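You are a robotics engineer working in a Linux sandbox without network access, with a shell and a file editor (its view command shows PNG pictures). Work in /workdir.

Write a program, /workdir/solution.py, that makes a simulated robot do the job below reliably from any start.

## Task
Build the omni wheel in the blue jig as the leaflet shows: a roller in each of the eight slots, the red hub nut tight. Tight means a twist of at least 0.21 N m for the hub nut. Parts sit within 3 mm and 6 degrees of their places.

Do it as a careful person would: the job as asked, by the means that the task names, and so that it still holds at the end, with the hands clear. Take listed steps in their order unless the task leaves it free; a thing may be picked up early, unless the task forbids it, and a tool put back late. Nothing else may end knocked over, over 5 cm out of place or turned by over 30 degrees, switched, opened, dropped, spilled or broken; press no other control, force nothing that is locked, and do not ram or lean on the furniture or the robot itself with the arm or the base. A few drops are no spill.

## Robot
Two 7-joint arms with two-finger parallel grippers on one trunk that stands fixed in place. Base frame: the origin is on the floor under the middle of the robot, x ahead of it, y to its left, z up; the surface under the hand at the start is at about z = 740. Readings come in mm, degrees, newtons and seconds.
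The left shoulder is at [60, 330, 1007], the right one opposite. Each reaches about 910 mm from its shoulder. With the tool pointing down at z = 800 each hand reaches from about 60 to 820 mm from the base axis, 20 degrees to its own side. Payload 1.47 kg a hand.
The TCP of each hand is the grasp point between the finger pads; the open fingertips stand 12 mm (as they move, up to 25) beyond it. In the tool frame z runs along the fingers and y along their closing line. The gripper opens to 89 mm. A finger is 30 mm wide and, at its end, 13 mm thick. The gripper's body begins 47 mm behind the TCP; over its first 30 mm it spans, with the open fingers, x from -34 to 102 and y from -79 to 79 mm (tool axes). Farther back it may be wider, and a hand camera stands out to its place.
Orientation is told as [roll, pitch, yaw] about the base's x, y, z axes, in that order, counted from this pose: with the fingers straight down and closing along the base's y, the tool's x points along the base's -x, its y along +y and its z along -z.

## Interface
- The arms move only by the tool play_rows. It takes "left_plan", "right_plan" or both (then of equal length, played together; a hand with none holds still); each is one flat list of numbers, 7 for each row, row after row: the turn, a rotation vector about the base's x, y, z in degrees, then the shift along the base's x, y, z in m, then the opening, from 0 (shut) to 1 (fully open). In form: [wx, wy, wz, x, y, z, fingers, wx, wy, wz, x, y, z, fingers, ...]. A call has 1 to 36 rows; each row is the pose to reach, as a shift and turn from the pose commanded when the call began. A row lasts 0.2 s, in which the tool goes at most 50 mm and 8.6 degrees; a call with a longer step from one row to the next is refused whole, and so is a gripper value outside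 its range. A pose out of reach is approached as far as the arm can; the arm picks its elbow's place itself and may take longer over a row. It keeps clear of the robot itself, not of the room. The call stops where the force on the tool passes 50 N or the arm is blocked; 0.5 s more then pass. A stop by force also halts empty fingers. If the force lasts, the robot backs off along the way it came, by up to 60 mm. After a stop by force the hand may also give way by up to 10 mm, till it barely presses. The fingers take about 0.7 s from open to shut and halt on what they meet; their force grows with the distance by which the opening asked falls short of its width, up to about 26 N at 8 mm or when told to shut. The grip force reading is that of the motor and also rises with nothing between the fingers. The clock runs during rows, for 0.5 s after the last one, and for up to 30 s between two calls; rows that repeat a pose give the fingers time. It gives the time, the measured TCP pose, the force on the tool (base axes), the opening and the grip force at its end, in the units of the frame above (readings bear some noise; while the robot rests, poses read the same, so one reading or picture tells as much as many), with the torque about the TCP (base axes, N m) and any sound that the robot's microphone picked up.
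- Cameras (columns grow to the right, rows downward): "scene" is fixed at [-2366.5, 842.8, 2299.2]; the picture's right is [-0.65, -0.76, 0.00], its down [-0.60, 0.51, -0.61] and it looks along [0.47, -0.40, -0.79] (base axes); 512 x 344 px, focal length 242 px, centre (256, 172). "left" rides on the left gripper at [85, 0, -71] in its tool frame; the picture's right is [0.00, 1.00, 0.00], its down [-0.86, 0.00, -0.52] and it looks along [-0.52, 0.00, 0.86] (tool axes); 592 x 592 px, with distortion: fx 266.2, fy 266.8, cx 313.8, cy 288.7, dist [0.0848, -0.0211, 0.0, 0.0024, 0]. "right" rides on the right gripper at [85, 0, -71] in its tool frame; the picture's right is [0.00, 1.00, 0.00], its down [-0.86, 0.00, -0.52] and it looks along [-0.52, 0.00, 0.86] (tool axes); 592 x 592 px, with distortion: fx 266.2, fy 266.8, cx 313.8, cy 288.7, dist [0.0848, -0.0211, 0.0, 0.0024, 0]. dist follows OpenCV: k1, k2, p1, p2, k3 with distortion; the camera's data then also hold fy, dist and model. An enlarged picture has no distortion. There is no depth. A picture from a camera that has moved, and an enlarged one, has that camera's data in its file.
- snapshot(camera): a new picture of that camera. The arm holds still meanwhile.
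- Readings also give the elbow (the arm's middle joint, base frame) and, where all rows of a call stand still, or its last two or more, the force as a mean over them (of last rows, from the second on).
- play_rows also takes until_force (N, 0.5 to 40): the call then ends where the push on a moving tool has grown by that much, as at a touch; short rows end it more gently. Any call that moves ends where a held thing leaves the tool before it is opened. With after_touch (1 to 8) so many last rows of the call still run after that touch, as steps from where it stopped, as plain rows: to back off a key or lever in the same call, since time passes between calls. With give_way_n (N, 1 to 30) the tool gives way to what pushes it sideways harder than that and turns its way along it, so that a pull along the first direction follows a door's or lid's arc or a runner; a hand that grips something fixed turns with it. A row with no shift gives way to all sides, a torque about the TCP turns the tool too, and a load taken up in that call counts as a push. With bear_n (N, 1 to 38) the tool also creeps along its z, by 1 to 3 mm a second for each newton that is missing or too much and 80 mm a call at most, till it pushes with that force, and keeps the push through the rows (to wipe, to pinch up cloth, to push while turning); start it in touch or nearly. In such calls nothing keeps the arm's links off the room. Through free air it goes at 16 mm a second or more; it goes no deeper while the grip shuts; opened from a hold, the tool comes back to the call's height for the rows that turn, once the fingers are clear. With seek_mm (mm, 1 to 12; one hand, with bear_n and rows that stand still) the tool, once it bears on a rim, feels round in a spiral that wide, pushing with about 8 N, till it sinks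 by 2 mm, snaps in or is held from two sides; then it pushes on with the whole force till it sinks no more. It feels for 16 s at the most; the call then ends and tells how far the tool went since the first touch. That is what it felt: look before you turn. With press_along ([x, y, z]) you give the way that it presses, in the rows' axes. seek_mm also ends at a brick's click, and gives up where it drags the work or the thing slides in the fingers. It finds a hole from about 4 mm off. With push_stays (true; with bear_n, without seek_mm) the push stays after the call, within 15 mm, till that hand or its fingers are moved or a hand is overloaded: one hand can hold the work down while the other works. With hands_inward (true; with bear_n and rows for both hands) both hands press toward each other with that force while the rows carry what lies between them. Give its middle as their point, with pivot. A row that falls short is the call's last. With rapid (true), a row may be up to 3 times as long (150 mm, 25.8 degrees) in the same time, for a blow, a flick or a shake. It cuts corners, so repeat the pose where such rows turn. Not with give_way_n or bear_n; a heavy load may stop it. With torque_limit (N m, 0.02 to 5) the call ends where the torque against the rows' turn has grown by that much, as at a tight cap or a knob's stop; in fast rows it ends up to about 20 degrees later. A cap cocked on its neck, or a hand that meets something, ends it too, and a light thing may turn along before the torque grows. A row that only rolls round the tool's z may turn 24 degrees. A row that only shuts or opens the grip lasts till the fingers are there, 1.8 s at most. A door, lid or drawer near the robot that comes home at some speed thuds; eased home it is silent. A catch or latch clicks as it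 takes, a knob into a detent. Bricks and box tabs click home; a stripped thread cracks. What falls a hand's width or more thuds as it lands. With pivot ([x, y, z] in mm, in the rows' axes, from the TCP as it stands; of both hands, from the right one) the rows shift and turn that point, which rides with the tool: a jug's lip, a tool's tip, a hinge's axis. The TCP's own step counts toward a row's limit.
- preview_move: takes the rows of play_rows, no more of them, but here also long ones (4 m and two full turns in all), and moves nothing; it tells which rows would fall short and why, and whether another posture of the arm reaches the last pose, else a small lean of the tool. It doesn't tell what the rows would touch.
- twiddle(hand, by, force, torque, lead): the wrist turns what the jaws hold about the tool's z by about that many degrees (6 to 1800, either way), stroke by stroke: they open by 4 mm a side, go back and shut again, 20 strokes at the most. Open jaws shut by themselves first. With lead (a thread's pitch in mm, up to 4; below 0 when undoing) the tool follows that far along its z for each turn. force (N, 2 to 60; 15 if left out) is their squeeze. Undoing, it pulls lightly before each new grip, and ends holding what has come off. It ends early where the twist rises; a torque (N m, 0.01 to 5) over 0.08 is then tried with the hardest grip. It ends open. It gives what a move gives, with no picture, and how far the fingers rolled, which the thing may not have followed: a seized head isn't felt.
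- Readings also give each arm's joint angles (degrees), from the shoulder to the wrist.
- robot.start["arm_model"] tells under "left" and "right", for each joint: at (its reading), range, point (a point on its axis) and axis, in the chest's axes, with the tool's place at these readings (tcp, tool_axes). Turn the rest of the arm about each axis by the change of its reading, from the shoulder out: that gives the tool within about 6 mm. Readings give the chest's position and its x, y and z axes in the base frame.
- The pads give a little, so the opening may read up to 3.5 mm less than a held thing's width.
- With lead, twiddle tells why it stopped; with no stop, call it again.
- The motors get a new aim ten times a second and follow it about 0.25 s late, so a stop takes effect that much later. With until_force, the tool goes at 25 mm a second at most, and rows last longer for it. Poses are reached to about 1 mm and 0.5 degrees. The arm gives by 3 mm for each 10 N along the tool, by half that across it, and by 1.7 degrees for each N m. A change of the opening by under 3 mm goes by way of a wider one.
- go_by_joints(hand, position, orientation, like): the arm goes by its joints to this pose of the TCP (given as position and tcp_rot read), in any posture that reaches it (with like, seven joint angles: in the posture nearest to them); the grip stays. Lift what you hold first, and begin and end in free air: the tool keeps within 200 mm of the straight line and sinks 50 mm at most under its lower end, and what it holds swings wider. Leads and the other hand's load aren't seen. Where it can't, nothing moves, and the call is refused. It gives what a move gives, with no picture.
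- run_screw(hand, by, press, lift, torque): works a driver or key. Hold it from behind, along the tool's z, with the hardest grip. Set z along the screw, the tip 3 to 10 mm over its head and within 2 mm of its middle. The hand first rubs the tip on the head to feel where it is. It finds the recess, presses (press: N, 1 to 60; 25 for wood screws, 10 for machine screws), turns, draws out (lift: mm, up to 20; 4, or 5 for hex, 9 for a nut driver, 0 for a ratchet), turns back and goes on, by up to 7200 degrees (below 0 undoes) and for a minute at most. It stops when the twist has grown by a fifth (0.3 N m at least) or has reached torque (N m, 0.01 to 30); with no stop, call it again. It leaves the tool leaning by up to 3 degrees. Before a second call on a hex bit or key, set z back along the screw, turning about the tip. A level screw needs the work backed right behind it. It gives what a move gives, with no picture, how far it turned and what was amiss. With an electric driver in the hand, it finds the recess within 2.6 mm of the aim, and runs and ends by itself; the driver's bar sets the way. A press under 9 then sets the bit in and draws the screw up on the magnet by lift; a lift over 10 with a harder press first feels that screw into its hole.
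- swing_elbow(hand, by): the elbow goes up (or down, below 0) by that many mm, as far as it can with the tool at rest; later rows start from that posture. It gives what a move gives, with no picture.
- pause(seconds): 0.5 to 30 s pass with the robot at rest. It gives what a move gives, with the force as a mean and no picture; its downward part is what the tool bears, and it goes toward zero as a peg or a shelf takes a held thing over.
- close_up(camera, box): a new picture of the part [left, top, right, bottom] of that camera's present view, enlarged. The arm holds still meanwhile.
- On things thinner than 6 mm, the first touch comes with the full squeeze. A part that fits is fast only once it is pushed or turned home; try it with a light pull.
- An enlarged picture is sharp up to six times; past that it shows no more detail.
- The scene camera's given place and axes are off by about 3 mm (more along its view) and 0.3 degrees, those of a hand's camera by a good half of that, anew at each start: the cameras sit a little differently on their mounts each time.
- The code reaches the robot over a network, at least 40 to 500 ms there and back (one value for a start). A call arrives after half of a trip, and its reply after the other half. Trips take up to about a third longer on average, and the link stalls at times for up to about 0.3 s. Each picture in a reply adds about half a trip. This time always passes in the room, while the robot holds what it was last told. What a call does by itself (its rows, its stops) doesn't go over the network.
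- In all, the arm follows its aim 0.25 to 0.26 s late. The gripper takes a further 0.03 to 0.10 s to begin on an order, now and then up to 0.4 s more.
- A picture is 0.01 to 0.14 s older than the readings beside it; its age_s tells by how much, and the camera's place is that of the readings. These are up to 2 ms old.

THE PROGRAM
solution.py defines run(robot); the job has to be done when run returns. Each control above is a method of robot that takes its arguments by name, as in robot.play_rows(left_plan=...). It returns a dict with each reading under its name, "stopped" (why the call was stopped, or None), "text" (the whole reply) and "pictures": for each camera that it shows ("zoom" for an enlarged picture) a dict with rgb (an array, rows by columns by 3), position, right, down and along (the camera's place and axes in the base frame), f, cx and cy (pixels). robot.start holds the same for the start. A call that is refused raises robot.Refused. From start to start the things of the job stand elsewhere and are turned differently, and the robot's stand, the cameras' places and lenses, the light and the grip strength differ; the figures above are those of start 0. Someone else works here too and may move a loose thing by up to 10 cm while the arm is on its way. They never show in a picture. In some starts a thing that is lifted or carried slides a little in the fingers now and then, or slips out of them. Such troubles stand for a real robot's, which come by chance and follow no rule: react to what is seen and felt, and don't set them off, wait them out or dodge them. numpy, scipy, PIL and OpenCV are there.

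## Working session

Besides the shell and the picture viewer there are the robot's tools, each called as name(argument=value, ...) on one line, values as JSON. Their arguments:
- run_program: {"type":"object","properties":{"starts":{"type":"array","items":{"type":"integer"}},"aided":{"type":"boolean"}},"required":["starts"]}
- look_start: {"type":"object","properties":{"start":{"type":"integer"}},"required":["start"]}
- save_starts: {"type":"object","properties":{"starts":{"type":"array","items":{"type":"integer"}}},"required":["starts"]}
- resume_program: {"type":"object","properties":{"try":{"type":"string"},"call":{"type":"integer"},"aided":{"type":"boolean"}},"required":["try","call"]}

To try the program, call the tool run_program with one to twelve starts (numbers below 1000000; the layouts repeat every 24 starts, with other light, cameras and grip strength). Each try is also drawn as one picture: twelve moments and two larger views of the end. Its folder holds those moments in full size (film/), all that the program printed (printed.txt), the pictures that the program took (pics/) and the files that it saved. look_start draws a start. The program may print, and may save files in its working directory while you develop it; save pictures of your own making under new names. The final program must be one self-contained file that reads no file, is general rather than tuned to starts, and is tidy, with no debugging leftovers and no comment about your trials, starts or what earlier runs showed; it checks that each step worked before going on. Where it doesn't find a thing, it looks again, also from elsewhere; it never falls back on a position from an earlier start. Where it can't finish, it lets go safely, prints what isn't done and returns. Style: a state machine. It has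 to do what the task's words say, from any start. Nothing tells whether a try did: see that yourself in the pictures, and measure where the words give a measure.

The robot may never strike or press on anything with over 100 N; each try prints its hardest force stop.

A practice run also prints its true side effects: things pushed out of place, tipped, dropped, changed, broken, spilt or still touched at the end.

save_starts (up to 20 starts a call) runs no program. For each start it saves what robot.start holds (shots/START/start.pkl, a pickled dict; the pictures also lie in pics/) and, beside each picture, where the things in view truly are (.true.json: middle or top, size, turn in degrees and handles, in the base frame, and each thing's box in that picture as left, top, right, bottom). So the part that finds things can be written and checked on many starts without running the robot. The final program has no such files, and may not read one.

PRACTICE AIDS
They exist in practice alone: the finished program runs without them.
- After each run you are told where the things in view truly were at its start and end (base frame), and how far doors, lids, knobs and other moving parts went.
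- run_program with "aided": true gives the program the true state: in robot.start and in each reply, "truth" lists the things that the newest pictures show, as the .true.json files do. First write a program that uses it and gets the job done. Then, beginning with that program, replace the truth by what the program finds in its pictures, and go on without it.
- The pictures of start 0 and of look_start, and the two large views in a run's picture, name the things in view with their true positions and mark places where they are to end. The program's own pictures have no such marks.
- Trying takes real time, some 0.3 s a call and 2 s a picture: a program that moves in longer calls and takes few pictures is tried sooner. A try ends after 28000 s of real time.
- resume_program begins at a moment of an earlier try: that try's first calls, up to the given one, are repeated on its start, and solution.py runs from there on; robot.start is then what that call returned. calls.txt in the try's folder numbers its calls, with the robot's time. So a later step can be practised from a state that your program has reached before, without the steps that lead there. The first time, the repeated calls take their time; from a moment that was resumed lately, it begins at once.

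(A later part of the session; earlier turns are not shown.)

```bash
cd /workdir; cat dev/p5_bench.py
```

```text
# ---------------------------------------------------------------- what is known of the bench

FLAT = np.array([3.0, 3.0, 0.3, 0.0, 0.0, 3.0])
LOOSE = np.array([3.0, 3.0, 2.5, 0.0, 0.0, 3.0])
FREE = np.array([3.0, 3.0, 3.0, 3.0, 3.0, 3.0])
ASKEW = np.array([5.0, 5.0, 8.0, 10.0, 10.0, 10.0])


def identify(view, shape, guess, reach, spread=FLAT, blockers=()):
    """Looks near a guess for a thing that lies level. Returns its pose and how well it matches.

    The nut may be upside down, and a rack looks much the same when shifted by one seat.
    """
    turns = np.arange(-6.0, 6.1, 2.0) if shape in (JIG, RACK) else np.arange(0.0, shape.period, 5.0)
    ways = [guess, guess + pose(z=NUT_TOP, roll=180.0)] if shape is NUT else [guess]
    roughs = [search(view, shape, turned(way, turns), grid_of(reach, 1.5), blockers, blur=0.9) for way in ways]
    if shape is RACK:
        roughs += [compose(roughs[0], pose(x=k * RACK_PITCH)) for k in (-1, 1)]
    fits = [fit(view, shape, p, spread, blockers, (2.5, 1.6, 1.0, 0.6)) for p in roughs]
    return max(fits, key=lambda f: f[1] * (len(visible_edges(view, shape, f[0])) if shape is RACK else 1))


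def along_sight(eye, place, top, other_top):
    """Where a thing of another height stands, if its top is seen in the same direction."""
    share = (top - other_top) / (eye[2] - place[2] - top)
    return place + pose(*share * (place[:2] - eye[:2]))


def roller_near(view, seat, blockers, reach=2.0):
    """Looks for an upright roller with a dark tyre near a seat. Returns its pose and how well it matches."""
    rough = search(view, ROLLER, [seat], grid_of(reach, 0.7), blockers)
    found, quality = fit(view, ROLLER, rough, [1.5, 1.5, 0.3, 1.5, 0.0, 2.0], blockers)
    dbg('   dark', round(tyre_darkness(view, found, blockers), 2), round(quality, 2))  # DBG
    return found, quality * (tyre_darkness(view, found, blockers) > 0.5)


def lies_flat(part):
    return part[2] < TABLE + 3 and tilt_of(part) < 3


def at_rest(shape, part, eye):
    """A fitted pose, moved along the sight line onto the table or a rack if it is about there."""
    if shape is ROLLER:
        part = roller_along(part, shape.axis(part))
    elif abs(shape.axis(part)[2]) > 0.998:
        part = pose(*part[:3], roll=180.0 * (tilt_of(part) > 90), yaw=part[5])
    gaps = [shape.bottom(part) - TABLE] + [part[2] - TABLE - RACK_AXLE] * int(shape is ROLLER and part[3] < 5)
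    gap = min(gaps, key=abs)
    return part + pose(*(part[:3] - eye) * gap / (eye[2] - part[2])) if -8 < gap < 4 else part


def alike(shape, a, b):
    return np.linalg.norm(a[:3] - b[:3]) < 6 and shape.axis(a) @ shape.axis(b) > 0.97


class Bench:
    """Where the things of the job were last seen.

    wheel, cover and nut are the poses of the lower plate, the upper plate and the nut once they
    are built in; until then they are among the loose parts. Rollers are those in the racks; one
    that has strayed from there is a loose part.
    """
    SURE = {JIG: 0.6, LOWER: 0.45, UPPER: 0.5, NUT: 0.6, RACK: 0.47, ROLLER: 0.55}

    def __init__(self, room):
        self.room = room
        self.jig = self.wheel = self.cover = self.nut = None
        self.filled, self.misses = set(), []
        self.forget()

    def forget(self):
        self.loose, self.racks, self.rollers = {}, [], []
        self.bare = np.zeros(BenchMap.GRID.shape[:2], bool)

    def seated_rollers(self):
        return [(ROLLER, wheel_seat(self.wheel, slot)) for slot in self.filled]

    def things(self):
        known = [(JIG, self.jig), (LOWER, self.wheel), (UPPER, self.cover), (NUT, self.nut), *self.loose.items()]
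        known += [(RACK, p) for p in self.racks] + [(ROLLER, p) for p in self.rollers]
        return [(shape, p) for shape, p in known if p is not None] + self.seated_rollers()

    def around(self, place):
        """The things that may hide a part at a place, but for a roller that is right there."""
        return [(shape, p) for shape, p in self.things()
                if 8.0 * (shape is ROLLER) <= np.linalg.norm(p[:3] - place[:3]) < shape.radius + 90]

    def needed(self):
        """The part that is to be built in next."""
        if self.wheel is None:
            return LOWER
        if self.cover is None:
            return ROLLER if len(self.filled) < 8 else UPPER
        return NUT if self.nut is None else None

    def lacks(self, shape):
        return {JIG: self.jig is None,
                RACK: len(self.racks) < 2 and len(self.filled) < 8,
                ROLLER: len(self.filled) + len(self.rollers) < 8,
                LOWER: self.wheel is None, UPPER: self.cover is None, NUT: self.nut is None,
                None: False}[shape] and shape not in self.loose

    def lies_ready(self, shape):
        """Whether a loose part can be taken in the way in which it is built in."""
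        part = self.loose[shape]
        if shape is not ROLLER:
            return lies_flat(part)
        return part[3] < 14 and self.room.intrusion(roller_grasp(part, roller_hold(0.0), (0, 0, 0)), 20.0) < -0.5

    def missed(self, shape, place):
        """Whether a part that seemed to lie there was not found so from nearby."""
        return any(other is shape and apart(place, p) < 10 for other, p in self.misses)

    def taken(self, place):
        """Whether a thing that is already known lies there."""
        offsets = [np.abs(to_local(rack, place[:3])[:2]) for rack in self.racks]
        return (any(np.all(offset < [RACK_HALF + 10, RACK_SIDE + 5]) for offset in offsets)
                or any(apart(place, p) < 25 for shape, p in self.things() if shape is not ROLLER))

    def scan(self, hand, view):
        """Checks, each in a close-up, what might be one of the lacking things in a wide view."""
        chart = BenchMap(view, 10.0)
        self.bare |= chart.bare()
        hand.white = chart.white if hand.white is None else hand.white
        for kinds in ((JIG,), (RACK,), (LOWER, UPPER), (NUT,)):
            for guess in chart.candidates(kinds[0]) if any(map(self.lacks, kinds)) else ():
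                elsewhere = self.check(hand, view, kinds, guess)
                if elsewhere is not None:
                    self.check(hand, view, kinds, elsewhere)
        self.chart_tops()

    def check(self, hand, view, kinds, guess):
        """Notes a thing of one of these kinds at a place. Returns a better place if it is well off the middle."""
        slant = np.degrees(np.arctan2(apart(guess, view.eye), view.eye[2] - TABLE))
        if (not any(map(self.lacks, kinds)) or guess[0] > 920 or slant > 52 or self.taken(guess)
                or self.room.hidden_by_leaflet(view.eye, guess)
                or not view.in_frame(view.project(to_base(guess, kinds[0].body))).all()):
            return None
        close = hand.look(raised(guess, kinds[0].top), kinds[0].radius + 18)
        fits = [(shape, *identify(close, shape, along_sight(view.eye, guess, kinds[0].top, shape.top), 12.0, LOOSE))
                for shape in kinds]
        fits = [f for f in fits if abs(f[0].bottom(f[1]) - TABLE) < 7]
        shape, found, quality = max(fits, key=lambda f: f[2], default=(kinds[0], guess, 0.0))
        dbg('scan', hand.name, shape.name, guess[:2], found, [round(f[2], 2) for f in fits])  # DBG
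        keep(close, [(shape, found)], 'scan')  # DBG
        if quality > self.SURE[shape] and self.lacks(shape) and not self.missed(shape, found):
            if shape is RACK and apart(found, guess) > RACK_PITCH / 2:
                return pose(*found[:2], TABLE, yaw=found[5])
            self.note(shape, found, close)
        return None

    def note(self, shape, found, view):
        place = raised(found, TABLE - shape.bottom(found))
        if shape is JIG:
            self.jig = place
        elif shape is not RACK:
            self.loose[shape] = place
        else:
            self.racks.append(place)
            for index in range(len(RACK_SEATS)):
                seat, rails = rack_seat(found, index), [(RACK, found)]
                if not self.missed(ROLLER, seat) and roller_near(view, seat, rails)[1] > 0.3:
                    self.rollers.append(rack_seat(place, index))

    def suspects(self, view, shape):
        """The places in a wide view where a part might lie askew."""
        chart = BenchMap(view, 12.0)
        chart.valid &= np.all(np.abs(chart.points[..., :2] - [703, 0]) < [212, 520], axis=-1)
        chart.valid &= ~self.room.meets_leaflet(chart.points, -8.0)
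        rays = unit(chart.points - view.eye)
        for other, p in self.things():
            if other is ROLLER:
                chart.valid &= np.linalg.norm(np.cross(rays, p[:3] - view.eye), axis=-1) > ROLLER.radius + 1
        return chart.candidates(shape)

    def may_lie(self, shape, p, gap):
        """Whether a part could rest there: not inside the table or another thing, and at most a gap above one."""
        def inside(points):
            near = [other.contains(to_local(q, points)) for other, q in self.things() if apart(p, q) < 130]
            return np.any([points[:, 2] < TABLE, *near], axis=0)

        body = to_base(p, shape.body)
        return np.mean(inside(body)) < 0.35 and any(inside(body - [0, 0, fall]).any() for fall in (gap, gap / 2))

    def make_out(self, view, shape, place, reach):
        """Notes a loose part if a view shows it near a place, however it lies; in doubt it lies level."""
        guesses, plain = [], red_only(view) if shape is NUT else view
        for p in locate(plain, shape, place, reach):
            if len(guesses) < 14 and not any(alike(shape, p, q) for q in guesses) and self.may_lie(shape, p, 14.0):
                guesses.append(p)
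        fits = [fit(plain, shape, p, ASKEW, reaches=(3.0, 2.5, 1.6, 1.0)) for p in guesses]
        fits = [(p, quality) for p, quality in fits if quality > 0.25 and self.may_lie(shape, p, 7.0)
                and (shape is not ROLLER or tyre_darkness(view, p, self.around(p)) > 0.66)]
        fits = [fit(view, shape, p, ASKEW, self.around(p)) for p, _ in sorted(fits, key=lambda f: -f[1])[:3]]
        dbg('make_out', shape.name, place[:2], [(p, round(q, 2)) for p, q in fits])  # DBG
        stash(view, shape, place, reach, self)  # DBG
        found, quality = max(fits, key=lambda f: f[1], default=(None, 0.0))
        if fits and shape is not ROLLER:
            level = identify(view, shape, pose(*found[:2], TABLE), 8.0, LOOSE, self.around(found))
            found, quality = level if level[1] > quality - 0.08 else (found, quality)
        if quality > self.SURE[shape] + 0.11 * (shape is ROLLER) and self.may_lie(shape, found, 7.0):
            keep(view, [(shape, found)], 'made')  # DBG
            self.loose[shape] = at_rest(shape, found, view.eye)
            self.chart_tops()

    def lift(self, shape):
        """Notes that a loose part has left its place."""
        place = self.loose.pop(shape)
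        if shape.bottom(place) < TABLE + 1:
            self.bare |= np.linalg.norm(BenchMap.GRID[..., :2] - place[:2], axis=-1) < shape.radius + 10
        self.chart_tops()

    def chart_tops(self):
        """Tells the room how high things stand; what is neither known nor bare counts as tall."""
        if self.jig is None:
            return
        tops = np.full(self.bare.shape, TABLE)
        for shape, p in self.things():
            window = BenchMap.window(p, 1.2 * max(shape.radius, BOARD_HALF * (shape is JIG)))
            levels = np.arange(TABLE + 0.4, p[2] + shape.height + shape.radius * np.sin(np.radians(tilt_of(p))), 1.0)
            columns = BenchMap.GRID[window][:, :, None] + lattice([0], [0], levels)
            inside = shape.contains(to_local(p, columns))
            tops[window] = np.maximum(tops[window], np.max(inside * (levels + 0.6), axis=-1))
        unknown = ~self.bare & ~maximum_filter(tops > TABLE, 7)
        unknown = cv2.morphologyEx(unknown.astype(np.uint8), cv2.MORPH_OPEN, np.ones((9, 9)))
        self.room.set_tops(np.where(maximum_filter(unknown, 5), np.maximum(tops, Room.UNKNOWN_TOP), tops))

    def free_spots(self, radius, near):
        """Places on bare table, the nearest first."""
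        free = (self.room.tops <= TABLE).astype(np.uint8)
        clearance = cv2.distanceTransform(free, cv2.DIST_L2, 5) * BenchMap.STEP
        spots = lattice(np.arange(540.0, 780.0, 12), np.arange(-480.0, 480.0, 12), [TABLE], [0], [0], [0])
        spots = spots[(clearance[BenchMap.cells(spots)] > radius) & ~self.room.meets_leaflet(spots[:, :3], radius)]
        return sorted(spots, key=lambda spot: apart(spot, near))


# ---------------------------------------------------------------- planning grasps

HOVER = 42.0
LEANS = np.arange(0.0, 37.0, 6.0)
PITCHES = np.arange(-36.0, 55.0, 9.0)


class Grasp(typing.NamedTuple):
    """A hand's pose on a part, with the part's width there and the opening to come with."""
    hand: Hand
    pose: np.ndarray
    width: float
    opening: float


def reachable(hand, p, width, margin=Room.MARGIN):
    return all(hand.can_take(raised(p, height), width, margin=margin) for height in (0.0, HOVER))


def upright_grasp(shape, part, yaw, pitch):
    """The hand's pose on a plate or the nut; a leaning hand has the part near its lower corner."""
    side = -1.0 if pitch < 0 else 1.0
    corner = side * (15.0 if pitch == 0 else 8.0) * heading(yaw) + [0, 0, shape.grip_height]
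    facing = pose(pitch=pitch, yaw=yaw)
    facing[:3] = corner - to_base(facing, [15.0 * side, 0, -finger_length(shape.grip_width)])
    return compose(pose_of(part[:3], tipped_to(axes_of(part)[:, 2])), facing)


def plan_grasp(hands, shape, part, leans, target=None):
    """The least leaning grasp of a plate or the nut; None if there is none.

    With a target, the hand must be able to set the part there, with some freedom to turn it.
    """
    width = shape.grip_width + 16
    for lean in leans:
        options = []
        for hand, pitch in itertools.product(hands, sorted({lean, -lean})):
            if target is not None and sum(reachable(hand, upright_grasp(shape, target, yaw, pitch), width)
                                          for yaw in np.arange(0.0, 360.0, 15.0)) < 7:
                continue
            for yaw in np.arange(0.0, 360.0, 10.0):
                p = upright_grasp(shape, part, yaw, pitch)
                if reachable(hand, p, width) and (shape is not NUT or hand.room.intrusion(p, width + 3) < 0):
                    options.append(Grasp(hand, p, shape.grip_width, width))
        if options:
            return min(options, key=lambda g: g.hand.bother(g.pose) + tilt_of(g.pose))
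    return None


def small_part_grips(shape, part):
    """Yields the ways to grip a roller or the nut: the hand's pose, the width and how awkward it is."""
    axis, middle = shape.axis(part), to_base(part, [0, 0, shape.top / 2])
    for yaw in np.degrees(np.arctan2(axis[1], axis[0])) + np.arange(0.0, 360.0, 15.0):
        skew = abs(axis @ heading(yaw + 90))
        if 0.45 < skew < 0.98:
            continue
        width, depths = (shape.rim_width, (1.5, 3.0, 4.5, 7.0)) if skew < 0.5 else (shape.face_width, (-5.5, -4.0))
        for pitch, along, depth in lattice(PITCHES, np.arange(-9.0, 10.0, 3.0), depths):
            p = pose(pitch=pitch, yaw=yaw)
            p[:3] = middle - to_base(p, [along, 0, depth - finger_length(width)])
            yield p, width, 80 * skew + 10 * max(0.0, 4.5 - depth) + (abs(pitch) + abs(along)) / 4


def plan_small_grasp(hands, shape, part):
    """A grasp of a roller or the nut, however it lies; None if there is none.

    The best is one across the rim from which the hand, by leaning, can set the part down upright.
    """
    room, options = hands[0].room, []
    for p, width, cost in small_part_grips(shape, part):
        tightness = max(room.intrusion(p, width + 3), room.intrusion(p, width + 10))
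        if tightness < -0.6:
            load = Load(shape, compose(inverse(p), part), width)
            level = pose(pitch=np.clip(load.level_pitch(), *PITCHES[[0, -1]]))
            cost += (4 * abs(load.level_pitch() - level[4]) + 15 * max(0.0, load.bottom(level) - load.underside(level))
                     + abs(level[4]) / 4 + 8 * max(0.0, tightness + 1.5)
                     + 200 * room.near_leaflet(p, width + 10, Room.MARGIN))
            options += [(cost + hand.effort(p) / 4 + abs(hand.twist(p) - 180) / 30, Grasp(hand, p, width, width + 10))
                        for hand in hands]
    options.sort(key=lambda option: option[0])
    return next((grasp for _, grasp in options if reachable(grasp.hand, grasp.pose, grasp.opening, 0.0)), None)


def handiest(hand, poses):
    """Of the poses that a hand can take with its load, the most convenient; None if there is none."""
    poses = [p for p in poses if reachable(hand, p, hand.load.width + 12)]
    return min(poses, key=hand.bother, default=None)


def resting_pose(hand, spot, pitch):
    """The hand's pose, at a pitch, that sets its load down on a spot; None if there is none."""
    load, poses = hand.load, []
    for yaw in np.arange(0.0, 360.0, 15.0):
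        p = pose(pitch=pitch, yaw=yaw)
        p[:2] = spot[:2] - compose(p, load.hold)[:2]
        p[2] = TABLE - load.underside(p)
        rolls_along_edge = abs(load.shape.axis(compose(p, load.hold))[1]) < 0.45
        poses += [p] if rolls_along_edge else []
    return handiest(hand, poses)


def roller_hold(lean):
    """Where in the fingers a roller must sit, so that they clear its seat at this lean."""
    shift = np.clip(lean, -8.0, 8.0)
    depth = (3.8 + (15 - abs(shift)) * np.sin(np.radians(abs(lean)))) / np.cos(np.radians(lean))
    return pose(x=shift, z=-finger_length(ROLLER.grip_width) - depth)


def roller_grasp(seat, hold, stance):
    """The hand's pose for a roller in a seat; the stance is (turn, roll, pitch)."""
    turn, roll, pitch = stance
    hand = compose(compose(pose(*seat[:3], yaw=seat[5] + turn), pose(roll=roll)), pose(pitch=pitch))
    return compose(hand, pose(*-hold[:3]))


def roller_stances(hand, seat, lean, most_roll):
    """The gentlest stance, for each way round, in which a hand reaches a seat."""
    hold, found = roller_hold(lean), []
    rolls, pitches = np.arange(-most_roll, most_roll + 1, 2.0), np.linspace(0, lean, 1 + int(abs(lean) / 4))
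    tries = sorted(itertools.product(rolls, pitches), key=lambda t: 5 * abs(t[0]) + abs(t[1]))
    for turn in (0.0, 180.0):
        for roll, pitch in tries:
            if reachable(hand, roller_grasp(seat, hold, (turn, roll, pitch)), 22.0):
                found.append((turn, roll, pitch))
                break
    return found


class Transfer:
    """One roller's way from where it is to a slot, with the stances at both ends.

    The limits of the hand's lean and roll are widened step by step; the more lean, the shallower the grip.
    """
    LIMITS = ((0, 2), (8, 2), (12, 4), (16, 4), (12, 6), (16, 6), (20, 6), (24, 6))

    def __init__(self, hand, source, slot, lean, taking, setting):
        self.hand, self.source, self.slot = hand, source, slot
        self.hold, self.taking, self.setting = roller_hold(lean), taking, setting

    @classmethod
    def plan(cls, hand, sources, slots, wheel):
        """The easiest transfer from one of the sources to one of the slots; None if there is none."""
        for size, most_roll in cls.LIMITS:
            options = []
            for lean in {size, -size}:
                ends = [(slot, stance, hand.wound(roller_grasp(wheel_seat(wheel, slot), roller_hold(lean), stance)))
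                        for slot in slots for stance in roller_stances(hand, wheel_seat(wheel, slot), lean, 2)]
                for source in sources if ends else ():
                    for taking in roller_stances(hand, source, lean, most_roll):
                        start = hand.wound(roller_grasp(source, roller_hold(lean), taking))
                        for slot, setting, end in ends:
                            cost = (hand.effort(start) + abs(end[5] - start[5]) / 6 - hand.side * -source[1] / 10
                                    + 6 * (abs(taking[1]) + abs(setting[1])))
                            options.append((cost, cls(hand, source, slot, lean, taking, setting)))
            if options:
                return min(options, key=lambda option: option[0])[1]
        return None
```

```bash
cd /workdir; cat dev/p4_hand.py
```

```text
# ---------------------------------------------------------------- the arms

class Trouble(Exception):
    """A step did not work; the job takes stock and tries again."""


class Room:
    """What the hands must keep clear of: the leaflet, and the tops of the things on the bench."""
    UNKNOWN_TOP, MARGIN = TABLE + 50.0, 12.0

    def __init__(self):
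        self.leaflet = None
        self.tops = self.padded_tops = np.full(BenchMap.GRID.shape[:2], TABLE + JIG_TOP + STUD_TOP - FOOT)

    def set_tops(self, tops):
        self.tops, self.padded_tops = tops, maximum_filter(tops, 11)

    def highest(self, centre, radius):
        window = BenchMap.window(centre, radius)
        near = np.linalg.norm(BenchMap.GRID[window][..., :2] - centre[:2], axis=-1) <= radius
        return self.tops[window][near].max(initial=self.UNKNOWN_TOP)

    def meets_leaflet(self, points, margin):
        if self.leaflet is None:
            return points[..., 0] > 860 + 0.3 * (points[..., 2] - TABLE) - margin
        x, y, z = np.moveaxis(to_local(self.leaflet, points), -1, 0)
        slope = np.arctan2(LEAFLET_TOP, LEAFLET_DEPTH / 2)
        return ((x * np.sin(slope) - z * np.cos(slope) > -margin)
                & (np.abs(y) < LEAFLET_HALF + 20 + margin) & (z < LEAFLET_TOP + margin))

    def hidden_by_leaflet(self, eye, point):
        return self.leaflet is not None and self.meets_leaflet(np.linspace(eye, point[:3], 80), 0.0).any()

    def near_leaflet(self, p, width, margin):
        tips = lattice([-15, 15], [-width / 2 - 13, width / 2 + 13], [-finger_length(width)])
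        return self.meets_leaflet(to_base(p, np.vstack([tips, BODY_POINTS])), margin).any()

    def lets(self, p, width, margin):
        """Whether a hand in this pose keeps a margin from the leaflet, and its body over all other things."""
        body = to_base(p, BODY_POINTS)
        over_things = np.all(body[:, 2] > self.padded_tops[BenchMap.cells(body)] + 4)
        return over_things and not self.near_leaflet(p, width, margin)

    def intrusion(self, p, width):
        """How deep the fingers would reach into the table or into things; below 0 if they are clear."""
        points = to_base(p, finger_points(width))
        return np.max(self.tops[BenchMap.cells(points)] - points[:, 2])


class Load:
    """A part in the fingers, which grip it at a width; hold is its pose in the hand's frame."""

    def __init__(self, shape, hold, width):
        self.shape, self.hold, self.width = shape, hold, width

    def bottom(self, hand_pose):
        return self.shape.bottom(compose(hand_pose, self.hold))

    def underside(self, hand_pose):
        """The height at which the load or the fingers would meet the table."""
        return min(self.bottom(hand_pose), to_base(hand_pose, finger_points(self.width))[:, 2].min() - 0.5)

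    def level_pitch(self):
        """The pitch of the hand at which the load stands upright."""
        x, y, z = self.shape.axis(self.hold)
        if abs(y) > 0.8:
            return 0.0
        return wrap(np.degrees(np.arctan2(z, x)), 180.0) if self.shape is ROLLER else -np.degrees(np.arctan2(x, z))


class Hand:
    """One arm with its gripper and camera. Yaws count on through whole turns of the wrist."""
    OPEN = 89.0
    SPAN, WRIST_ASIDE, WRIST_BACK = 648.8, 76.0, 246.8
    CLEAR_HEIGHT = TABLE + 92.0
    POSTURE = [20.0, 0.0, 0.0, 100.0, 0.0, 70.0, -150.0]

    def __init__(self, robot, name, room):
        self.robot, self.name, self.room = robot, name, room
        self.side = 1 if name == "left" else -1
        self.shoulder = np.add(robot.start["arm_model"][name]["point"][0], robot.start["chest position"])
        self.lens = robot.start["pictures"][name]
        self.mount, self.white, self.jig, self.load = np.zeros(6), None, None, None
        self.read(robot.start)
        self.rebase()
        self.opening = min(self.OPEN, self.width + 0.5)
        self.eye = to_local(self.pose, self.lens["position"])
        self.eye_axes = axes_of(self.pose).T @ np.c_[self.lens["right"], self.lens["down"], self.lens["along"]]

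    # ---- readings

    def read(self, reply):
        self.reply = reply
        self.width = reply[self.name + "_width"]
        self.force = np.array(reply[self.name + "_contact_force"])
        p = pose(*reply[self.name + "_position"], *reply[self.name + "_tcp_rot"])
        twist = reply[self.name + "_joint angles"][6] + 180
        p[5] += 360 * round((self.bearing(p) + self.side * twist - p[5]) / 360)
        self.pose = p

    def rebase(self):
        """Takes the measured pose as the one last commanded."""
        self.aim, self.doubt = self.pose.copy(), 0.25

    # ---- reach

    def bearing(self, p):
        return np.degrees(np.arctan2(p[1] - self.shoulder[1], p[0] - self.shoulder[0]))

    def twist(self, p):
        """How far the wrist is from the end of its turn, from 0 to 360."""
        return (self.side * (p[5] - self.bearing(p))) % 360

    def wound(self, p):
        return np.r_[p[:5], self.bearing(p) + self.side * self.twist(p)]

    def slack(self, p):
        """How much farther the arm could stretch in this pose."""
        x, y, z = to_local(p, self.shoulder)
        return self.SPAN - np.hypot(np.hypot(x, y) - self.WRIST_ASIDE, z - self.WRIST_BACK)

    def can_take(self, p, width, slack=6.0, margin=Room.MARGIN):
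        return self.slack(p) > slack and 20 < self.twist(p) < 340 and self.room.lets(p, width, margin)

    # ---- moving

    def play(self, poses, **options):
        """Plays rows through the poses. Returns why the call was stopped, or None."""
        rows, start = [], axes_of(self.aim).T
        for p in poses:
            turn = Rotation.from_matrix(axes_of(p) @ start).as_rotvec(degrees=True)
            rows += [*turn, *(p[:3] - self.aim[:3]) / 1000, self.opening / self.OPEN]
        reply = self.robot.play_rows(**{self.name + "_plan": [float(v) for v in rows]}, **options)
        self.doubt += (0.006 * np.abs(poses[-1] - self.aim).max()) ** 2
        self.read(reply)
        error = self.pose - poses[-1]
        error[3:] = wrap(error[3:])
        trace(self, poses[-1], error, reply, options)  # DBG
        if reply["stopped"] or "bear_n" in options or np.abs(error).max() > 3.5:
            self.rebase()
        else:
            trust = self.doubt / (self.doubt + 0.12)
            self.aim, self.doubt = poses[-1] + trust * error, self.doubt * (1 - trust) + 0.005
        return reply["stopped"]

    def follow(self, path, pace=36.0):
        """Runs along a path of poses in free air, easing in and out."""
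        steps = np.abs(np.diff(path, axis=0))
        cost = np.maximum(np.linalg.norm(steps[:, :3], axis=1) / pace, steps[:, 3:].sum(axis=1) / 8.0)
        marks = np.r_[0, np.cumsum(cost + 1e-6)]
        legs = int(np.ceil(max(marks[-1] / 30, steps[:, 3:].sum() / 170, 1)))
        turned = np.r_[0, np.cumsum(cost / 30 + steps[:, 3:].sum(axis=1) / 170 + 1e-6)]
        while np.diff(np.interp(np.linspace(0, turned[-1], legs + 1), turned, marks)).max() > 30:
            legs += 1
        ends = np.interp(np.linspace(0, turned[-1], legs + 1), turned, marks)
        for begin, end in zip(ends, ends[1:]):
            speeds = np.r_[0.5, np.ones(max(0, int(np.ceil(end - begin - 1.35)))), 0.6, 0.25, 0, 0]
            at = begin + (end - begin) * np.cumsum(speeds) / speeds.sum()
            poses = np.array([np.interp(at, marks, column) for column in path.T]).T
            stopped = self.play(poses)
            if stopped or np.abs(self.pose - poses[-1]).max() > 6:
                raise Trouble(f"the {self.name} arm did not get through: {stopped or 'it fell short'}")

    def near(self, p):
        """The same pose, with its yaw counted like the wrist's present one."""
        return np.r_[p[:5], self.aim[5] + wrap(p[5] - self.aim[5])]

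    def move(self, goal, pace=36.0):
        self.follow(np.array([self.aim, self.near(goal)]), pace)

    def feel(self, goal, force=4.0, pace=2.5):
        """Moves slowly and stops at a touch. Returns whether something was touched."""
        goal = self.near(goal)
        span = max(np.linalg.norm(goal[:3] - self.aim[:3]) / pace, np.abs(goal[3:] - self.aim[3:]).sum() / 5)
        rows = np.linspace(self.aim, goal, min(33, int(span)) + 2)[1:]
        return bool(self.play(np.r_[rows, rows[-1:]], until_force=force))

    def seek(self, force):
        """Bears down on a rim and feels round it for the hole."""
        self.play(np.array([self.aim] * 3), bear_n=force, seek_mm=3.0, press_along=[0.0, 0.0, -1.0])

    def lift_needed(self, p):
        """How far the hand must rise from a pose to pass over what is below; a load is carried low."""
        tips = to_base(p, finger_points(18.0))
        if self.load is None:
            return max(self.CLEAR_HEIGHT, self.room.highest(p, 60.0) + 10) - tips[:, 2].min()
        part = compose(p, self.load.hold)
        return 7.0 + max(self.room.highest(to_base(p, [0, 0, -25]), 28.0) - tips[:, 2].min(),
                         self.room.highest(part, self.load.shape.radius + 6) - self.load.bottom(p))

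    def travel(self, goal):
        """Goes up, over everything on the bench and down to the goal, round the leaflet."""
        goal = self.wound(goal)
        if apart(self.aim, goal) < 12 and np.abs(goal[3:] - self.aim[3:]).max() < 12:
            return self.follow(np.array([self.aim, goal]))
        way = self.over_things(np.linspace(self.aim, goal, 60))
        inward = -np.array([heading(self.bearing(p)) for p in way])
        radii = np.array([apart(p, self.shoulder) for p in way])
        way[:, :3] -= np.maximum(0, np.linspace(*np.minimum(radii[[0, -1]], 560), 60) - radii)[:, None] * inward
        back = np.zeros(len(way))
        for k in range(1, len(way) - 1):
            while back[k] < 200 and not self.passes(way[k] + pose(*back[k] * inward[k])):
                back[k] += 3
        ramp = np.minimum(1, np.minimum(np.arange(60), np.arange(60)[::-1]) / 5)
        way[:, :3] += np.maximum(back, uniform_filter1d(maximum_filter1d(back, 9), 7) * ramp)[:, None] * inward
        self.follow(np.vstack([self.aim, self.over_things(way), goal]), 30.0 if self.load else 36.0)

    def over_things(self, way):
        """A way that is raised where need be, with ramps before and after."""
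        heights = way[:, 2] + [self.lift_needed(p) for p in way]
        distances = np.linalg.norm(way[:, None, :2] - way[None, :, :2], axis=-1)
        ramps = np.max(heights - 0.7 * np.maximum(distances - 10, 0), axis=1)
        return np.c_[way[:, :2], np.maximum(way[:, 2], ramps), way[:, 3:]]

    def passes(self, p):
        return self.slack(p) > 4 and not self.room.near_leaflet(p, max(self.width, self.opening), 8.0)

    def take_posture(self, p):
        """Goes, high over the bench, to a pose with the elbow up and the wrist unwound."""
        try:
            self.read(self.robot.go_by_joints(hand=self.name, position=[float(v) for v in p[:3]],
                                              orientation=[float(wrap(v)) for v in p[3:]], like=self.POSTURE))
            self.rebase()
        except self.robot.Refused:
            self.travel(p)

    def set_opening(self, width):
        self.opening = float(np.clip(width, 0, self.OPEN))
        self.play(np.array([self.aim] * 3))

    def rise(self, height):
        self.move(raised(self.aim, height), 20.0)

    def parking_place(self, twist):
        place = pose(*(self.shoulder + 560 * heading(38.0 * self.side))[:2], 1000.0)
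        return place + pose(yaw=self.bearing(place) + self.side * twist)

    def park(self):
        place = self.parking_place(np.clip(self.twist(self.pose), 90, 270))
        self.settle()
        if apart(self.pose, place) > 20:
            self.travel(place)
            self.settle()

    def settle(self):
        """If the arm has left its usual posture, it draws back from the leaflet and takes that posture again."""
        swing, _, roll, _, wrist, bend = self.reply[self.name + "_joint angles"][:6]
        if -45 < swing < 95 and abs(roll) < 75 and abs(wrist) < 100 and bend > -20:
            return
        try:
            if self.pose[0] > 560 or self.pose[2] < TABLE + 220:
                self.travel(pose(*(self.shoulder + 460 * heading(self.bearing(self.aim)))[:2], 1020.0, *self.aim[3:]))
        except Trouble:
            if self.pose[2] < TABLE + 170:
                raise
        self.take_posture(self.parking_place(180.0))

    # ---- gripping

    def holds(self):
        return self.load is not None and -5.5 < self.width - self.load.width < 2.5

    def grips_something(self):
        return self.load is not None and self.width > 1.0

    def take(self, load, grasp, height):
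        """Goes down to a grasp pose, slowly from a height, and shuts the fingers on a part."""
        part = compose(grasp, load.hold)
        slope = axes_of(part)[:, 2] if load.shape in (LOWER, UPPER) else np.array([0.0, 0.0, 1.0])
        self.move(grasp + pose(*height * slope), 12.0)
        if self.feel(grasp, 5.0, 4.0) and self.pose[2] > grasp[2] + 2.5:
            raise Trouble(f"the fingers met something on the way to the {load.shape.name}")
        if 0.7 < self.pose[2] - grasp[2] < 2.5:
            self.feel(grasp, 5.0, 4.0)
        self.load, load.hold, opening = load, compose(inverse(self.pose), part), self.opening
        self.set_opening(0)
        if not self.holds():
            self.load = None
            self.set_opening(opening)
            raise Trouble(f"the fingers did not close on the {load.shape.name}")

    def release(self, gap):
        """Opens the fingers by a gap on each side of the load."""
        self.set_opening(self.load.width + 2 * gap)
        self.load = None

    def measure_load(self, picture=None):
        """Finds in a picture how the load sits in the fingers, where it may have slid."""
        shape, hold = self.load.shape, self.load.hold
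        if not self.holds():
            raise Trouble(f"the {shape.name} has left the fingers")
        top = to_base(compose(self.pose, hold), [0, 0, shape.top])
        view = self.view_from(pose(), picture or self.close_up(top, shape.radius + 12))
        spread = [1.5, 0.4, 1.5, 1.0, 2.0, 1.0] if shape is ROLLER else [2.0, 0.6, 2.0, 2.0, 2.0, 2.0]
        found, quality = fit(view, shape, hold, spread, reaches=(2.5, 1.6, 1.0, 0.6))
        if quality < 0.75:
            tips = pose(z=5 - finger_length(self.load.width))
            spins = [pose()] if shape is ROLLER else turned(pose(), np.arange(-0.5, 0.5, 1 / 9) * shape.period)
            swung = [compose(compose(tips + pose(pitch=angle), hold - tips), spin)
                     for angle in np.arange(-18.0, 19.0, 3.0) for spin in spins]
            slides = lattice(np.arange(-10, 10.1, 1.0), [0], np.arange(-26 if shape is LOWER else -12, 6.1, 1.0))
            slid = fit(view, shape, search(view, shape, swung, slides, blur=0.7), spread)
            dbg('slid?', round(quality, 2), slid)  # DBG
            found, quality = max((found, quality), slid, key=lambda f: f[1])
        dbg('load', shape.name, hold, '->', found, round(quality, 2))  # DBG
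        keep(view, [(shape, found)], 'load')  # DBG
        if quality < 0.4:
            raise Trouble(f"the {shape.name} cannot be made out in the fingers")
        self.load.hold = found

    # ---- looking

    def view_from(self, p, picture):
        """A picture as seen with the hand in a pose; the arm's readings place it better than its own data."""
        axes = axes_of(p) @ self.eye_axes
        return View(picture, to_base(p, self.eye), axes, self.mount, [(Fingers(self.width), p)], self.white)

    def view_of(self, picture):
        view = self.view_from(self.pose.copy(), picture)
        if self.load is not None:
            view.blockers.append((self.load.shape, compose(self.pose, self.load.hold)))
        return view

    def snapshot(self):
        return self.view_of(self.robot.snapshot(camera=self.name)["pictures"][self.name])

    def close_up(self, point, half):
        """An enlarged picture that covers a ball around a point."""
        wide = self.view_from(pose(), self.lens)
        local = to_local(self.pose, point[:3])
        ring = wide.project(local + half * np.r_[wide.axes.T[:2], -wide.axes.T[:2]])
        size = wide.rgb.shape[0]
        edge = int(np.clip(np.ptp(ring, axis=0).max(), size / 6, size))
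        left, top = np.clip(ring.mean(axis=0) - edge / 2, 0, size - edge).astype(int)
        box = [int(left), int(top), int(left + edge), int(top + edge)]
        return self.robot.close_up(camera=self.name, box=box)["pictures"]["zoom"]

    def look(self, point, half):
        return self.view_of(self.close_up(point, half))

    def viewpoints(self, point, distance, slants=(6.0, 28.0)):
        """Poses from which the camera sees a point: for each yaw, the one that leans least."""
        found = []
        outward = self.bearing(point)
        for twist, slant in itertools.product(np.arange(30.0, 331.0, 30.0), slants):
            for lean in (0.0, 8.0, 16.0, 24.0, 32.0):
                axes = (Rotation.from_rotvec(-lean * heading(outward + 90), degrees=True).as_matrix()
                        @ axes_of(pose(yaw=outward + self.side * twist)))
                sight = np.array([np.sin(np.radians(slant)), 0, -np.cos(np.radians(slant))])
                p = pose_of(point[:3] - axes @ (self.eye + distance * sight), axes)
                if p[2] > TABLE + 100 and self.can_take(p, self.opening, 10.0):
                    found.append(self.wound(p))
                    break
        return found

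    def effort(self, p):
        """A rough measure of how long the way to a pose is."""
        way = self.wound(p) - self.aim
        return np.linalg.norm(way[:3]) / 36 + np.abs(way[3:]).sum() / 8

    def bother(self, p):
        """The effort to reach a pose, and the more the nearer the wrist is to the end of its turn."""
        return self.effort(p) + abs(self.twist(p) - 180) / 7

    def best_viewpoint(self, point, distance):
        """The pose from which the camera sees a point from as nearly above as the arm allows, or None."""
        def slant(p):
            eye = to_base(p, self.eye)
            return np.degrees(np.arctan2(apart(eye, point), eye[2] - point[2]))

        options = self.viewpoints(point, distance) or self.viewpoints(point, distance + 90, (6.0, 28.0, 36.0))
        return min(options, key=lambda p: slant(p) + 0.7 * self.effort(p), default=None)
```

```bash
cd /workdir; cat dev/p1_geometry.py
```

```text
"""Builds the omni wheel in its jig: lower plate, eight rollers, upper plate, hub nut.

Lengths are in mm and angles in degrees. A pose is [x, y, z, roll, pitch, yaw] in the base
frame. A hand's own frame equals the base frame when its fingers point straight down: the
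camera then sits towards -x and the fingers close along y.
"""
import collections
import copy
import enum
import functools
import itertools
import typing

import cv2
import numpy as np
from scipy.ndimage import gaussian_filter1d, maximum_filter, maximum_filter1d, uniform_filter1d
from scipy.spatial.transform import Rotation

TABLE = 740.0

JIG_TOP, JIG_HALF, POCKET_HALF, BOARD_TOP, BOARD_HALF = 34.0, 19.0, 12.54, 8.0, 62.0
PLATE_R, SLOT_HALF, SLOT_ROOT = 49.85, 6.0, 26.85
AXLE_R, AXLE_DROP, NOTCH_HALF, NOTCH_END = 42.0, 2.0, 2.44, 11.3
FOOT, LOWER_TOP, STUD_TOP = 11.3, 23.0, 52.0
UPPER_TOP, HUB_TOP, HUB_R, HUB_BORE = 6.0, 16.0, 15.5, 8.3
NUT_TOP, NUT_R, NUT_BORE, COLLAR_TOP, COLLAR_R, COLLAR_BORE = 13.0, 15.4, 6.4, 3.0, 10.0, 7.15
TYRE_RING, TYRE_TUBE, DRUM_R, DRUM_HALF, PIN_R, PIN_HALF = 10.85, 3.0, 10.9, 5.0, 1.6, 10.5
RACK_HALF, RACK_SIDE, RACK_BASE = 92.0, 26.0, 5.0
RAIL_IN, RAIL_OUT, RAIL_TOP, RACK_AXLE = 6.1, 11.8, 22.8, 21.0
RACK_PITCH, RACK_SEATS = 44.0, (-66.0, -22.0, 22.0, 66.0)
LEAFLET_HALF, LEAFLET_DEPTH, LEAFLET_TOP = 210.0, 193.0, 265.0


# ---------------------------------------------------------------- poses

def pose(x=0.0, y=0.0, z=0.0, roll=0.0, pitch=0.0, yaw=0.0):
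    return np.array([x, y, z, roll, pitch, yaw], float)


def axes_of(p):
    """The rotation matrix of a pose."""
    a = np.radians(p[3:6])
    (cr, cp, cy), (sr, sp, sy) = np.cos(a), np.sin(a)
    return np.array([[cy * cp, cy * sp * sr - sy * cr, cy * sp * cr + sy * sr],
                     [sy * cp, sy * sp * sr + cy * cr, sy * sp * cr - cy * sr],
                     [-sp, cp * sr, cp * cr]])


def pose_of(position, axes):
    angles = [np.arctan2(axes[2, 1], axes[2, 2]), -np.arcsin(np.clip(axes[2, 0], -1, 1)),
              np.arctan2(axes[1, 0], axes[0, 0])]
    return np.r_[position, np.degrees(angles)]


def to_base(p, points):
    return np.asarray(points, float) @ axes_of(p).T + p[:3]


def to_local(p, points):
    return (np.asarray(points, float) - p[:3]) @ axes_of(p)


def compose(a, b):
    return pose_of(to_base(a, b[:3]), axes_of(a) @ axes_of(b))


def inverse(p):
    return pose_of(to_local(p, np.zeros(3)), axes_of(p).T)


def raised(p, height):
    return p + pose(z=height)


def wrap(angle, period=360.0):
    return (angle + period / 2) % period - period / 2


def heading(angle):
    return np.array([np.cos(np.radians(angle)), np.sin(np.radians(angle)), 0.0])


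def unit(vectors):
    return vectors / np.maximum(np.linalg.norm(vectors, axis=-1, keepdims=True), 1e-9)


def apart(a, b):
    """The distance of two places, seen from above."""
    return float(np.hypot(a[0] - b[0], a[1] - b[1]))


def tilt_of(p):
    return float(np.degrees(np.arccos(np.clip(axes_of(p)[2, 2], -1, 1))))


def turned(p, yaws):
    return [p + pose(yaw=yaw) for yaw in yaws]


def tipped_to(direction):
    """The least rotation that brings the vertical into a direction."""
    turn = np.cross([0, 0, 1], direction)
    return Rotation.from_rotvec(unit(turn) * np.arctan2(np.linalg.norm(turn), direction[2])).as_matrix()


def directions(most, step):
    """Directions that lie about a step apart, up to an angle from the vertical."""
    return [axes_of(pose(pitch=tilt, yaw=yaw))[:, 2] for tilt in np.arange(0.0, most + 1, step)
            for yaw in np.linspace(0, 360, 1 + int(360 * np.sin(np.radians(tilt)) / step), endpoint=False)]


def lattice(*spans):
    return np.array(list(itertools.product(*spans)), float)


# ---------------------------------------------------------------- shapes of the parts

def line(a, b, step=1.5, margin=0.8):
    """Edge samples, as rows of point and tangent, along a straight edge."""
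    a, b = np.array(a, float), np.array(b, float)
    length = np.linalg.norm(b - a)
    count = max(2, int((length - 2 * margin) / step) + 1)
    along = np.linspace(margin, length - margin, count)[:, None]
    return np.c_[a + along * unit(b - a), np.tile(unit(b - a), (count, 1))]


def arc(radius, z, count, start=0.0, end=360.0):
    t = np.radians(start + (np.arange(count) + 0.5) / count * (end - start))
    return np.c_[radius * np.cos(t), radius * np.sin(t), np.full(count, z),
                 -np.sin(t), np.cos(t), np.zeros(count)]


def repeated(edges, count):
    edges = np.vstack(edges)
    turns = [axes_of(pose(yaw=360.0 * k / count)).T for k in range(count)]
    return np.vstack([np.c_[edges[:, :3] @ t, edges[:, 3:] @ t] for t in turns])


def in_drum(points, radius, low, high):
    return ((np.hypot(points[..., 0], points[..., 1]) < radius - 0.3)
            & (points[..., 2] > low + 0.3) & (points[..., 2] < high - 0.3))


def in_box(points, low, high):
    return np.all((points > np.add(low, 0.3)) & (points < np.subtract(high, 0.3)), axis=-1)


def in_spokes(points, low, high):
    radius = np.hypot(points[..., 0], points[..., 1])
    angle = wrap(np.arctan2(points[..., 1], points[..., 0]), np.pi / 4)
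    in_slot = ((np.abs(radius * np.sin(angle)) < SLOT_HALF + 0.3)
               & (radius * np.cos(angle) > SLOT_ROOT - 0.3))
    return in_drum(points, PLATE_R, low, high) & ~in_slot


def spoke_edges(z, notched=False, step=2.5):
    mouth = np.sqrt(PLATE_R ** 2 - SLOT_HALF ** 2)
    gap = np.degrees(np.arcsin(SLOT_HALF / PLATE_R)) + 1
    edges = [arc(PLATE_R, z, int(25 / step), gap, 45 - gap),
             line([SLOT_ROOT, -SLOT_HALF, z], [SLOT_ROOT, SLOT_HALF, z], step)]
    near, far = AXLE_R - NOTCH_HALF, AXLE_R + NOTCH_HALF
    side = [(SLOT_ROOT, SLOT_HALF), (mouth, SLOT_HALF)]
    if notched:
        side[1:1] = [(near, SLOT_HALF), (near, NOTCH_END), (far, NOTCH_END), (far, SLOT_HALF)]
    for sign in (1, -1):
        edges += [line([a[0], sign * a[1], z], [b[0], sign * b[1], z], step, 1.0)
                  for a, b in zip(side, side[1:])]
    return repeated(edges, 8)


class Shape:
    """What a camera can see of a thing: its edges, and its body, which hides other edges.

    The origin of an upright thing is the middle of its underside; top is the height of its main
    face. It looks the same after a turn by its period. The fingers meet it at grip_width, with
    their tips at grip_height; after a fall, at rim_width or face_width. It may rest on any of its
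    rims, which are given by their radius and their place along its axis.
    """
    name = ""
    radius, top, height, period = 50.0, 0.0, 0.0, 360.0
    grip_width, grip_height, rim_width, face_width = 0.0, 0.0, 0.0, 0.0
    rims = ((0.0, 0.0),)

    def edges(self, eye):
        raise NotImplementedError

    def contains(self, points):
        raise NotImplementedError

    def axis(self, p):
        return axes_of(p)[:, 2]

    def bottom(self, p):
        """The height of its lowest point."""
        x, y, z = self.axis(p)
        return p[2] + min(along * z - radius * np.hypot(x, y) for radius, along in self.rims)

    def attitudes(self):
        """The ways in which it may lie after a fall, as rotation matrices."""
        return [tipped_to(up) @ axes_of(pose(yaw=yaw))
                for up in directions(45.0, 9.0) for yaw in np.arange(0.0, self.period, 5.0)]

    def body(self):
        across = np.linspace(-self.radius, self.radius, 20)
        points = lattice(across, across, np.arange(-14.0, self.height, 2.0) + 1)
        return points[self.contains(points)]


class Jig(Shape):
    name = "jig"
    radius, top, height, period = 27.0, JIG_TOP, JIG_TOP, 90.0

    def edges(self, eye):
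        return repeated([line([h, -h, JIG_TOP], [h, h, JIG_TOP], margin=2.0)
                         for h in (JIG_HALF, POCKET_HALF)], 4)

    def contains(self, points):
        return (in_box(points, [-JIG_HALF, -JIG_HALF, 0], [JIG_HALF, JIG_HALF, JIG_TOP])
                | in_box(points, [-BOARD_HALF, -BOARD_HALF, 0], [BOARD_HALF, BOARD_HALF, BOARD_TOP]))


class LowerPlate(Shape):
    name = "lower plate"
    radius, top, height, period = PLATE_R, LOWER_TOP, STUD_TOP, 45.0
    grip_width, grip_height = 16.0, LOWER_TOP + 3.0
    rims = ((PLATE_R, FOOT), (16.0, 0.0))

    def edges(self, eye):
        return np.vstack([spoke_edges(LOWER_TOP, notched=True), spoke_edges(FOOT, step=5.0)])

    def contains(self, points):
        return (in_spokes(points, FOOT, LOWER_TOP) | in_drum(points, 9.0, FOOT, LOWER_TOP + 15)
                | in_drum(points, 7.0, FOOT, STUD_TOP + 1) | in_drum(points, 12.0, 0, FOOT + 1))


class UpperPlate(Shape):
    name = "upper plate"
    radius, top, height, period = PLATE_R, UPPER_TOP, HUB_TOP, 45.0
    grip_width, grip_height = 32.0, UPPER_TOP + 2.2
    rims = ((PLATE_R, 0.0),)

    def edges(self, eye):
        return np.vstack([spoke_edges(UPPER_TOP), spoke_edges(0.0, step=5.0),
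                          arc(HUB_R, HUB_TOP, 40), arc(HUB_BORE, HUB_TOP, 32)])

    def contains(self, points):
        return in_spokes(points, 0, UPPER_TOP) | in_drum(points, HUB_R, 0, HUB_TOP)


class Nut(Shape):
    name = "hub nut"
    radius, top, height, period = NUT_R + 1, NUT_TOP, NUT_TOP, 30.0
    grip_width, grip_height, rim_width, face_width = 31.5, 2.8, 31.5, NUT_TOP
    rims = ((COLLAR_R, 0.0), (NUT_R + 0.4, COLLAR_TOP), (NUT_R + 0.4, NUT_TOP))

    def edges(self, eye):
        t = np.radians(np.arange(0, 360, 3.0))
        r = NUT_R + 0.55 * np.cos(12 * t)
        rim = np.c_[r * np.cos(t), r * np.sin(t), np.zeros(len(t))]
        rim = np.c_[rim, unit(np.roll(rim, -1, 0) - np.roll(rim, 1, 0))]
        x, y = (NUT_R + 0.3) * unit(eye[:2])
        sides = [line([-sign * y, sign * x, COLLAR_TOP], [-sign * y, sign * x, NUT_TOP]) for sign in (1, -1)]
        if eye[2] > NUT_TOP / 2:
            faces = [rim + pose(z=NUT_TOP), rim[::2] + pose(z=COLLAR_TOP), arc(NUT_BORE, NUT_TOP, 40)]
        else:
            faces = [rim + pose(z=COLLAR_TOP), rim[::2] + pose(z=NUT_TOP), arc(COLLAR_BORE, 0.0, 40)]
        return np.vstack([*faces, *sides, arc(COLLAR_R, 0.0, 50)])

    def contains(self, points):
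        bore = np.hypot(points[..., 0], points[..., 1]) < COLLAR_BORE + 0.3
        return (in_drum(points, NUT_R - 0.5, COLLAR_TOP, NUT_TOP) | in_drum(points, COLLAR_R, 0, NUT_TOP)) & ~bore

    def attitudes(self):
        return [tipped_to(up) @ axes_of(pose(roll=roll, yaw=yaw))
                for up in directions(90.0, 15.0) for roll in (0.0, 180.0) for yaw in (0.0, 15.0)]


class Roller(Shape):
    """The origin is its middle, and the axle runs along y."""
    name = "roller"
    radius = height = TYRE_RING + TYRE_TUBE
    period = 180.0
    grip_width, rim_width, face_width = 2 * DRUM_HALF, 2 * radius, 2 * DRUM_HALF
    rims = ((radius, 0.0), (13.0, 2.1), (13.0, -2.1), (PIN_R, PIN_HALF), (PIN_R, -PIN_HALF))

    def axis(self, p):
        return axes_of(p)[:, 1]

    def edges(self, eye):
        t = np.radians(np.arange(0, 360, 6.0))
        out = np.c_[np.cos(t), np.zeros(len(t)), np.sin(t)]
        along = np.c_[-np.sin(t), np.zeros(len(t)), np.cos(t)]
        edges = [self.tyre_outline(eye)]
        for sign in (1, -1):
            edges.append(np.c_[out * DRUM_R + [0, sign * (TYRE_TUBE - 0.05), 0], along])
            edges.append(np.c_[out * (DRUM_R - 0.6) + [0, sign * DRUM_HALF, 0], along][::2])
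        return np.vstack(edges)

    @staticmethod
    def tyre_outline(eye):
        """Where sight lines graze the tyre, found as the extreme of its tube's spheres."""
        sight = unit(np.asarray(eye, float))
        u = unit(np.cross(sight, [0.01, 1, 0.02]))
        t = np.radians(np.arange(0, 360, 4.0))[:, None]
        normal = np.cos(t) * u + np.sin(t) * np.cross(sight, u)
        tangent = np.cross(sight, normal)
        points = np.zeros_like(normal)
        for _ in range(3):
            grazing = np.cross(tangent, unit(eye - points))
            grazing *= np.sign(np.sum(grazing * normal, axis=1, keepdims=True))
            points = TYRE_RING * unit(grazing * [1, 0, 1]) + TYRE_TUBE * unit(grazing)
        return np.c_[points, tangent][np.hypot(points[:, 0], points[:, 2]) > DRUM_R + 0.5]

    def contains(self, points):
        radius, side = np.hypot(points[..., 0], points[..., 2]), np.abs(points[..., 1])
        return ((np.hypot(radius - TYRE_RING, side) < TYRE_TUBE - 0.3)
                | ((radius < DRUM_R - 0.7) & (side < DRUM_HALF - 0.3))
                | ((radius < PIN_R - 0.3) & (side < PIN_HALF)))

    def attitudes(self):
        return [axes_of(roller_along(np.zeros(3), axle)) for axle in directions(90.0, 10.0)]


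class Rack(Shape):
    """The rails run along x."""
    name = "rack"
    radius, top, height, period = RACK_HALF, RAIL_TOP, RAIL_TOP, 180.0

    def edges(self, eye):
        ends = [-RACK_HALF] + [s + d for s in RACK_SEATS for d in (-2.6, 2.6)] + [RACK_HALF]
        edges = [line([-RACK_HALF, RACK_SIDE, RACK_BASE], [RACK_HALF, RACK_SIDE, RACK_BASE], 4.0),
                 line([RACK_HALF, -RACK_SIDE, RACK_BASE], [RACK_HALF, RACK_SIDE, RACK_BASE], 2.0),
                 line([-RACK_HALF, RACK_SIDE, 0], [RACK_HALF, RACK_SIDE, 0], 8.0)]
        edges += [line([x, RAIL_IN, RAIL_TOP], [x, RAIL_OUT, RAIL_TOP]) for x in ends]
        edges += [line([a, y, RAIL_TOP], [b, y, RAIL_TOP], 3.0)
                  for a, b in zip(ends[::2], ends[1::2]) for y in (RAIL_IN, RAIL_OUT)]
        return repeated(edges, 2)

    def contains(self, points):
        folded = np.abs(points) * [1, 1, 0] + points * [0, 0, 1]
        notch = (np.abs(wrap(points[..., 0] - RACK_SEATS[0], RACK_PITCH)) < 2.9) & (points[..., 2] > RACK_AXLE - 2)
        return (in_box(folded, [-1, -1, 0], [RACK_HALF, RACK_SIDE, RACK_BASE])
                | (in_box(folded, [-1, RAIL_IN, 0], [RACK_HALF, RAIL_OUT, RAIL_TOP]) & ~notch))


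def finger_length(width):
    """How far the fingertips stand beyond the TCP; the fingers swing on 55 mm links."""
    return np.sqrt(55.0 ** 2 - ((width - 18.0) / 2) ** 2) - 29.7


class Fingers(Shape):
    """A hand as far as it stands in its own camera's way."""

    def __init__(self, width):
        self.width = width

    def contains(self, points):
        folded = np.abs(points) * [0, 1, 0] + points * [1, 0, 1]
        inner, tip = self.width / 2 - 0.5, -finger_length(self.width) - 1.5
        return (in_box(folded, [-17, inner, tip], [17, inner + 16, 50])
                | in_box(folded, [-17, inner, tip + 36], [17, inner + 36, 70])
                | in_box(folded, [-36, -1, 44], [36, 56, 90]))


@functools.cache
def finger_points(width):
    """Points that fill both fingers at an opening, in the hand's frame."""
    tip, across = -finger_length(width), np.linspace(-15, 15, 11)
    one = np.vstack([lattice(across, width / 2 + np.linspace(0, 13, 5), tip + np.arange(0, 40, 6)),
                     lattice(across[::2], width / 2 + np.array([22, 29, 36]), [tip + 36])])
    return np.vstack([one, one * [1, -1, 1]])


BODY_POINTS = np.vstack([lattice(np.linspace(-34, 34, 5), np.linspace(-53, 53, 7), [47]),
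                         lattice([-34, 34], [-53, 53], [120, 200]), lattice([-8, 8], [-89, -70, 70, 89], [44, 92]),
                         lattice([58], [-17, 17], [80, 125]), lattice([-55, -75, -95], [-15, 15], [64]),
                         lattice([-113], [-15, 15], [88])])

JIG, LOWER, UPPER, NUT, ROLLER, RACK = Jig(), LowerPlate(), UpperPlate(), Nut(), Roller(), Rack()


def roller_along(middle, axle):
    """The pose of a roller whose axle runs in a direction; its roll is the axle's slope."""
    x, y, z = axle if axle[2] >= 0 else -axle
    return pose(*middle[:3], roll=np.degrees(np.arctan2(z, np.hypot(x, y))), yaw=np.degrees(np.arctan2(-x, y)))


def rack_seat(rack, index):
    return compose(rack, pose(x=RACK_SEATS[index], z=RACK_AXLE))


def wheel_seat(lower, slot):
    """The pose of a roller that rests in a slot; its x points away from the hub."""
    return compose(lower, pose(*(AXLE_R * heading(45.0 * slot))[:2], LOWER_TOP - AXLE_DROP, yaw=45.0 * slot))
```

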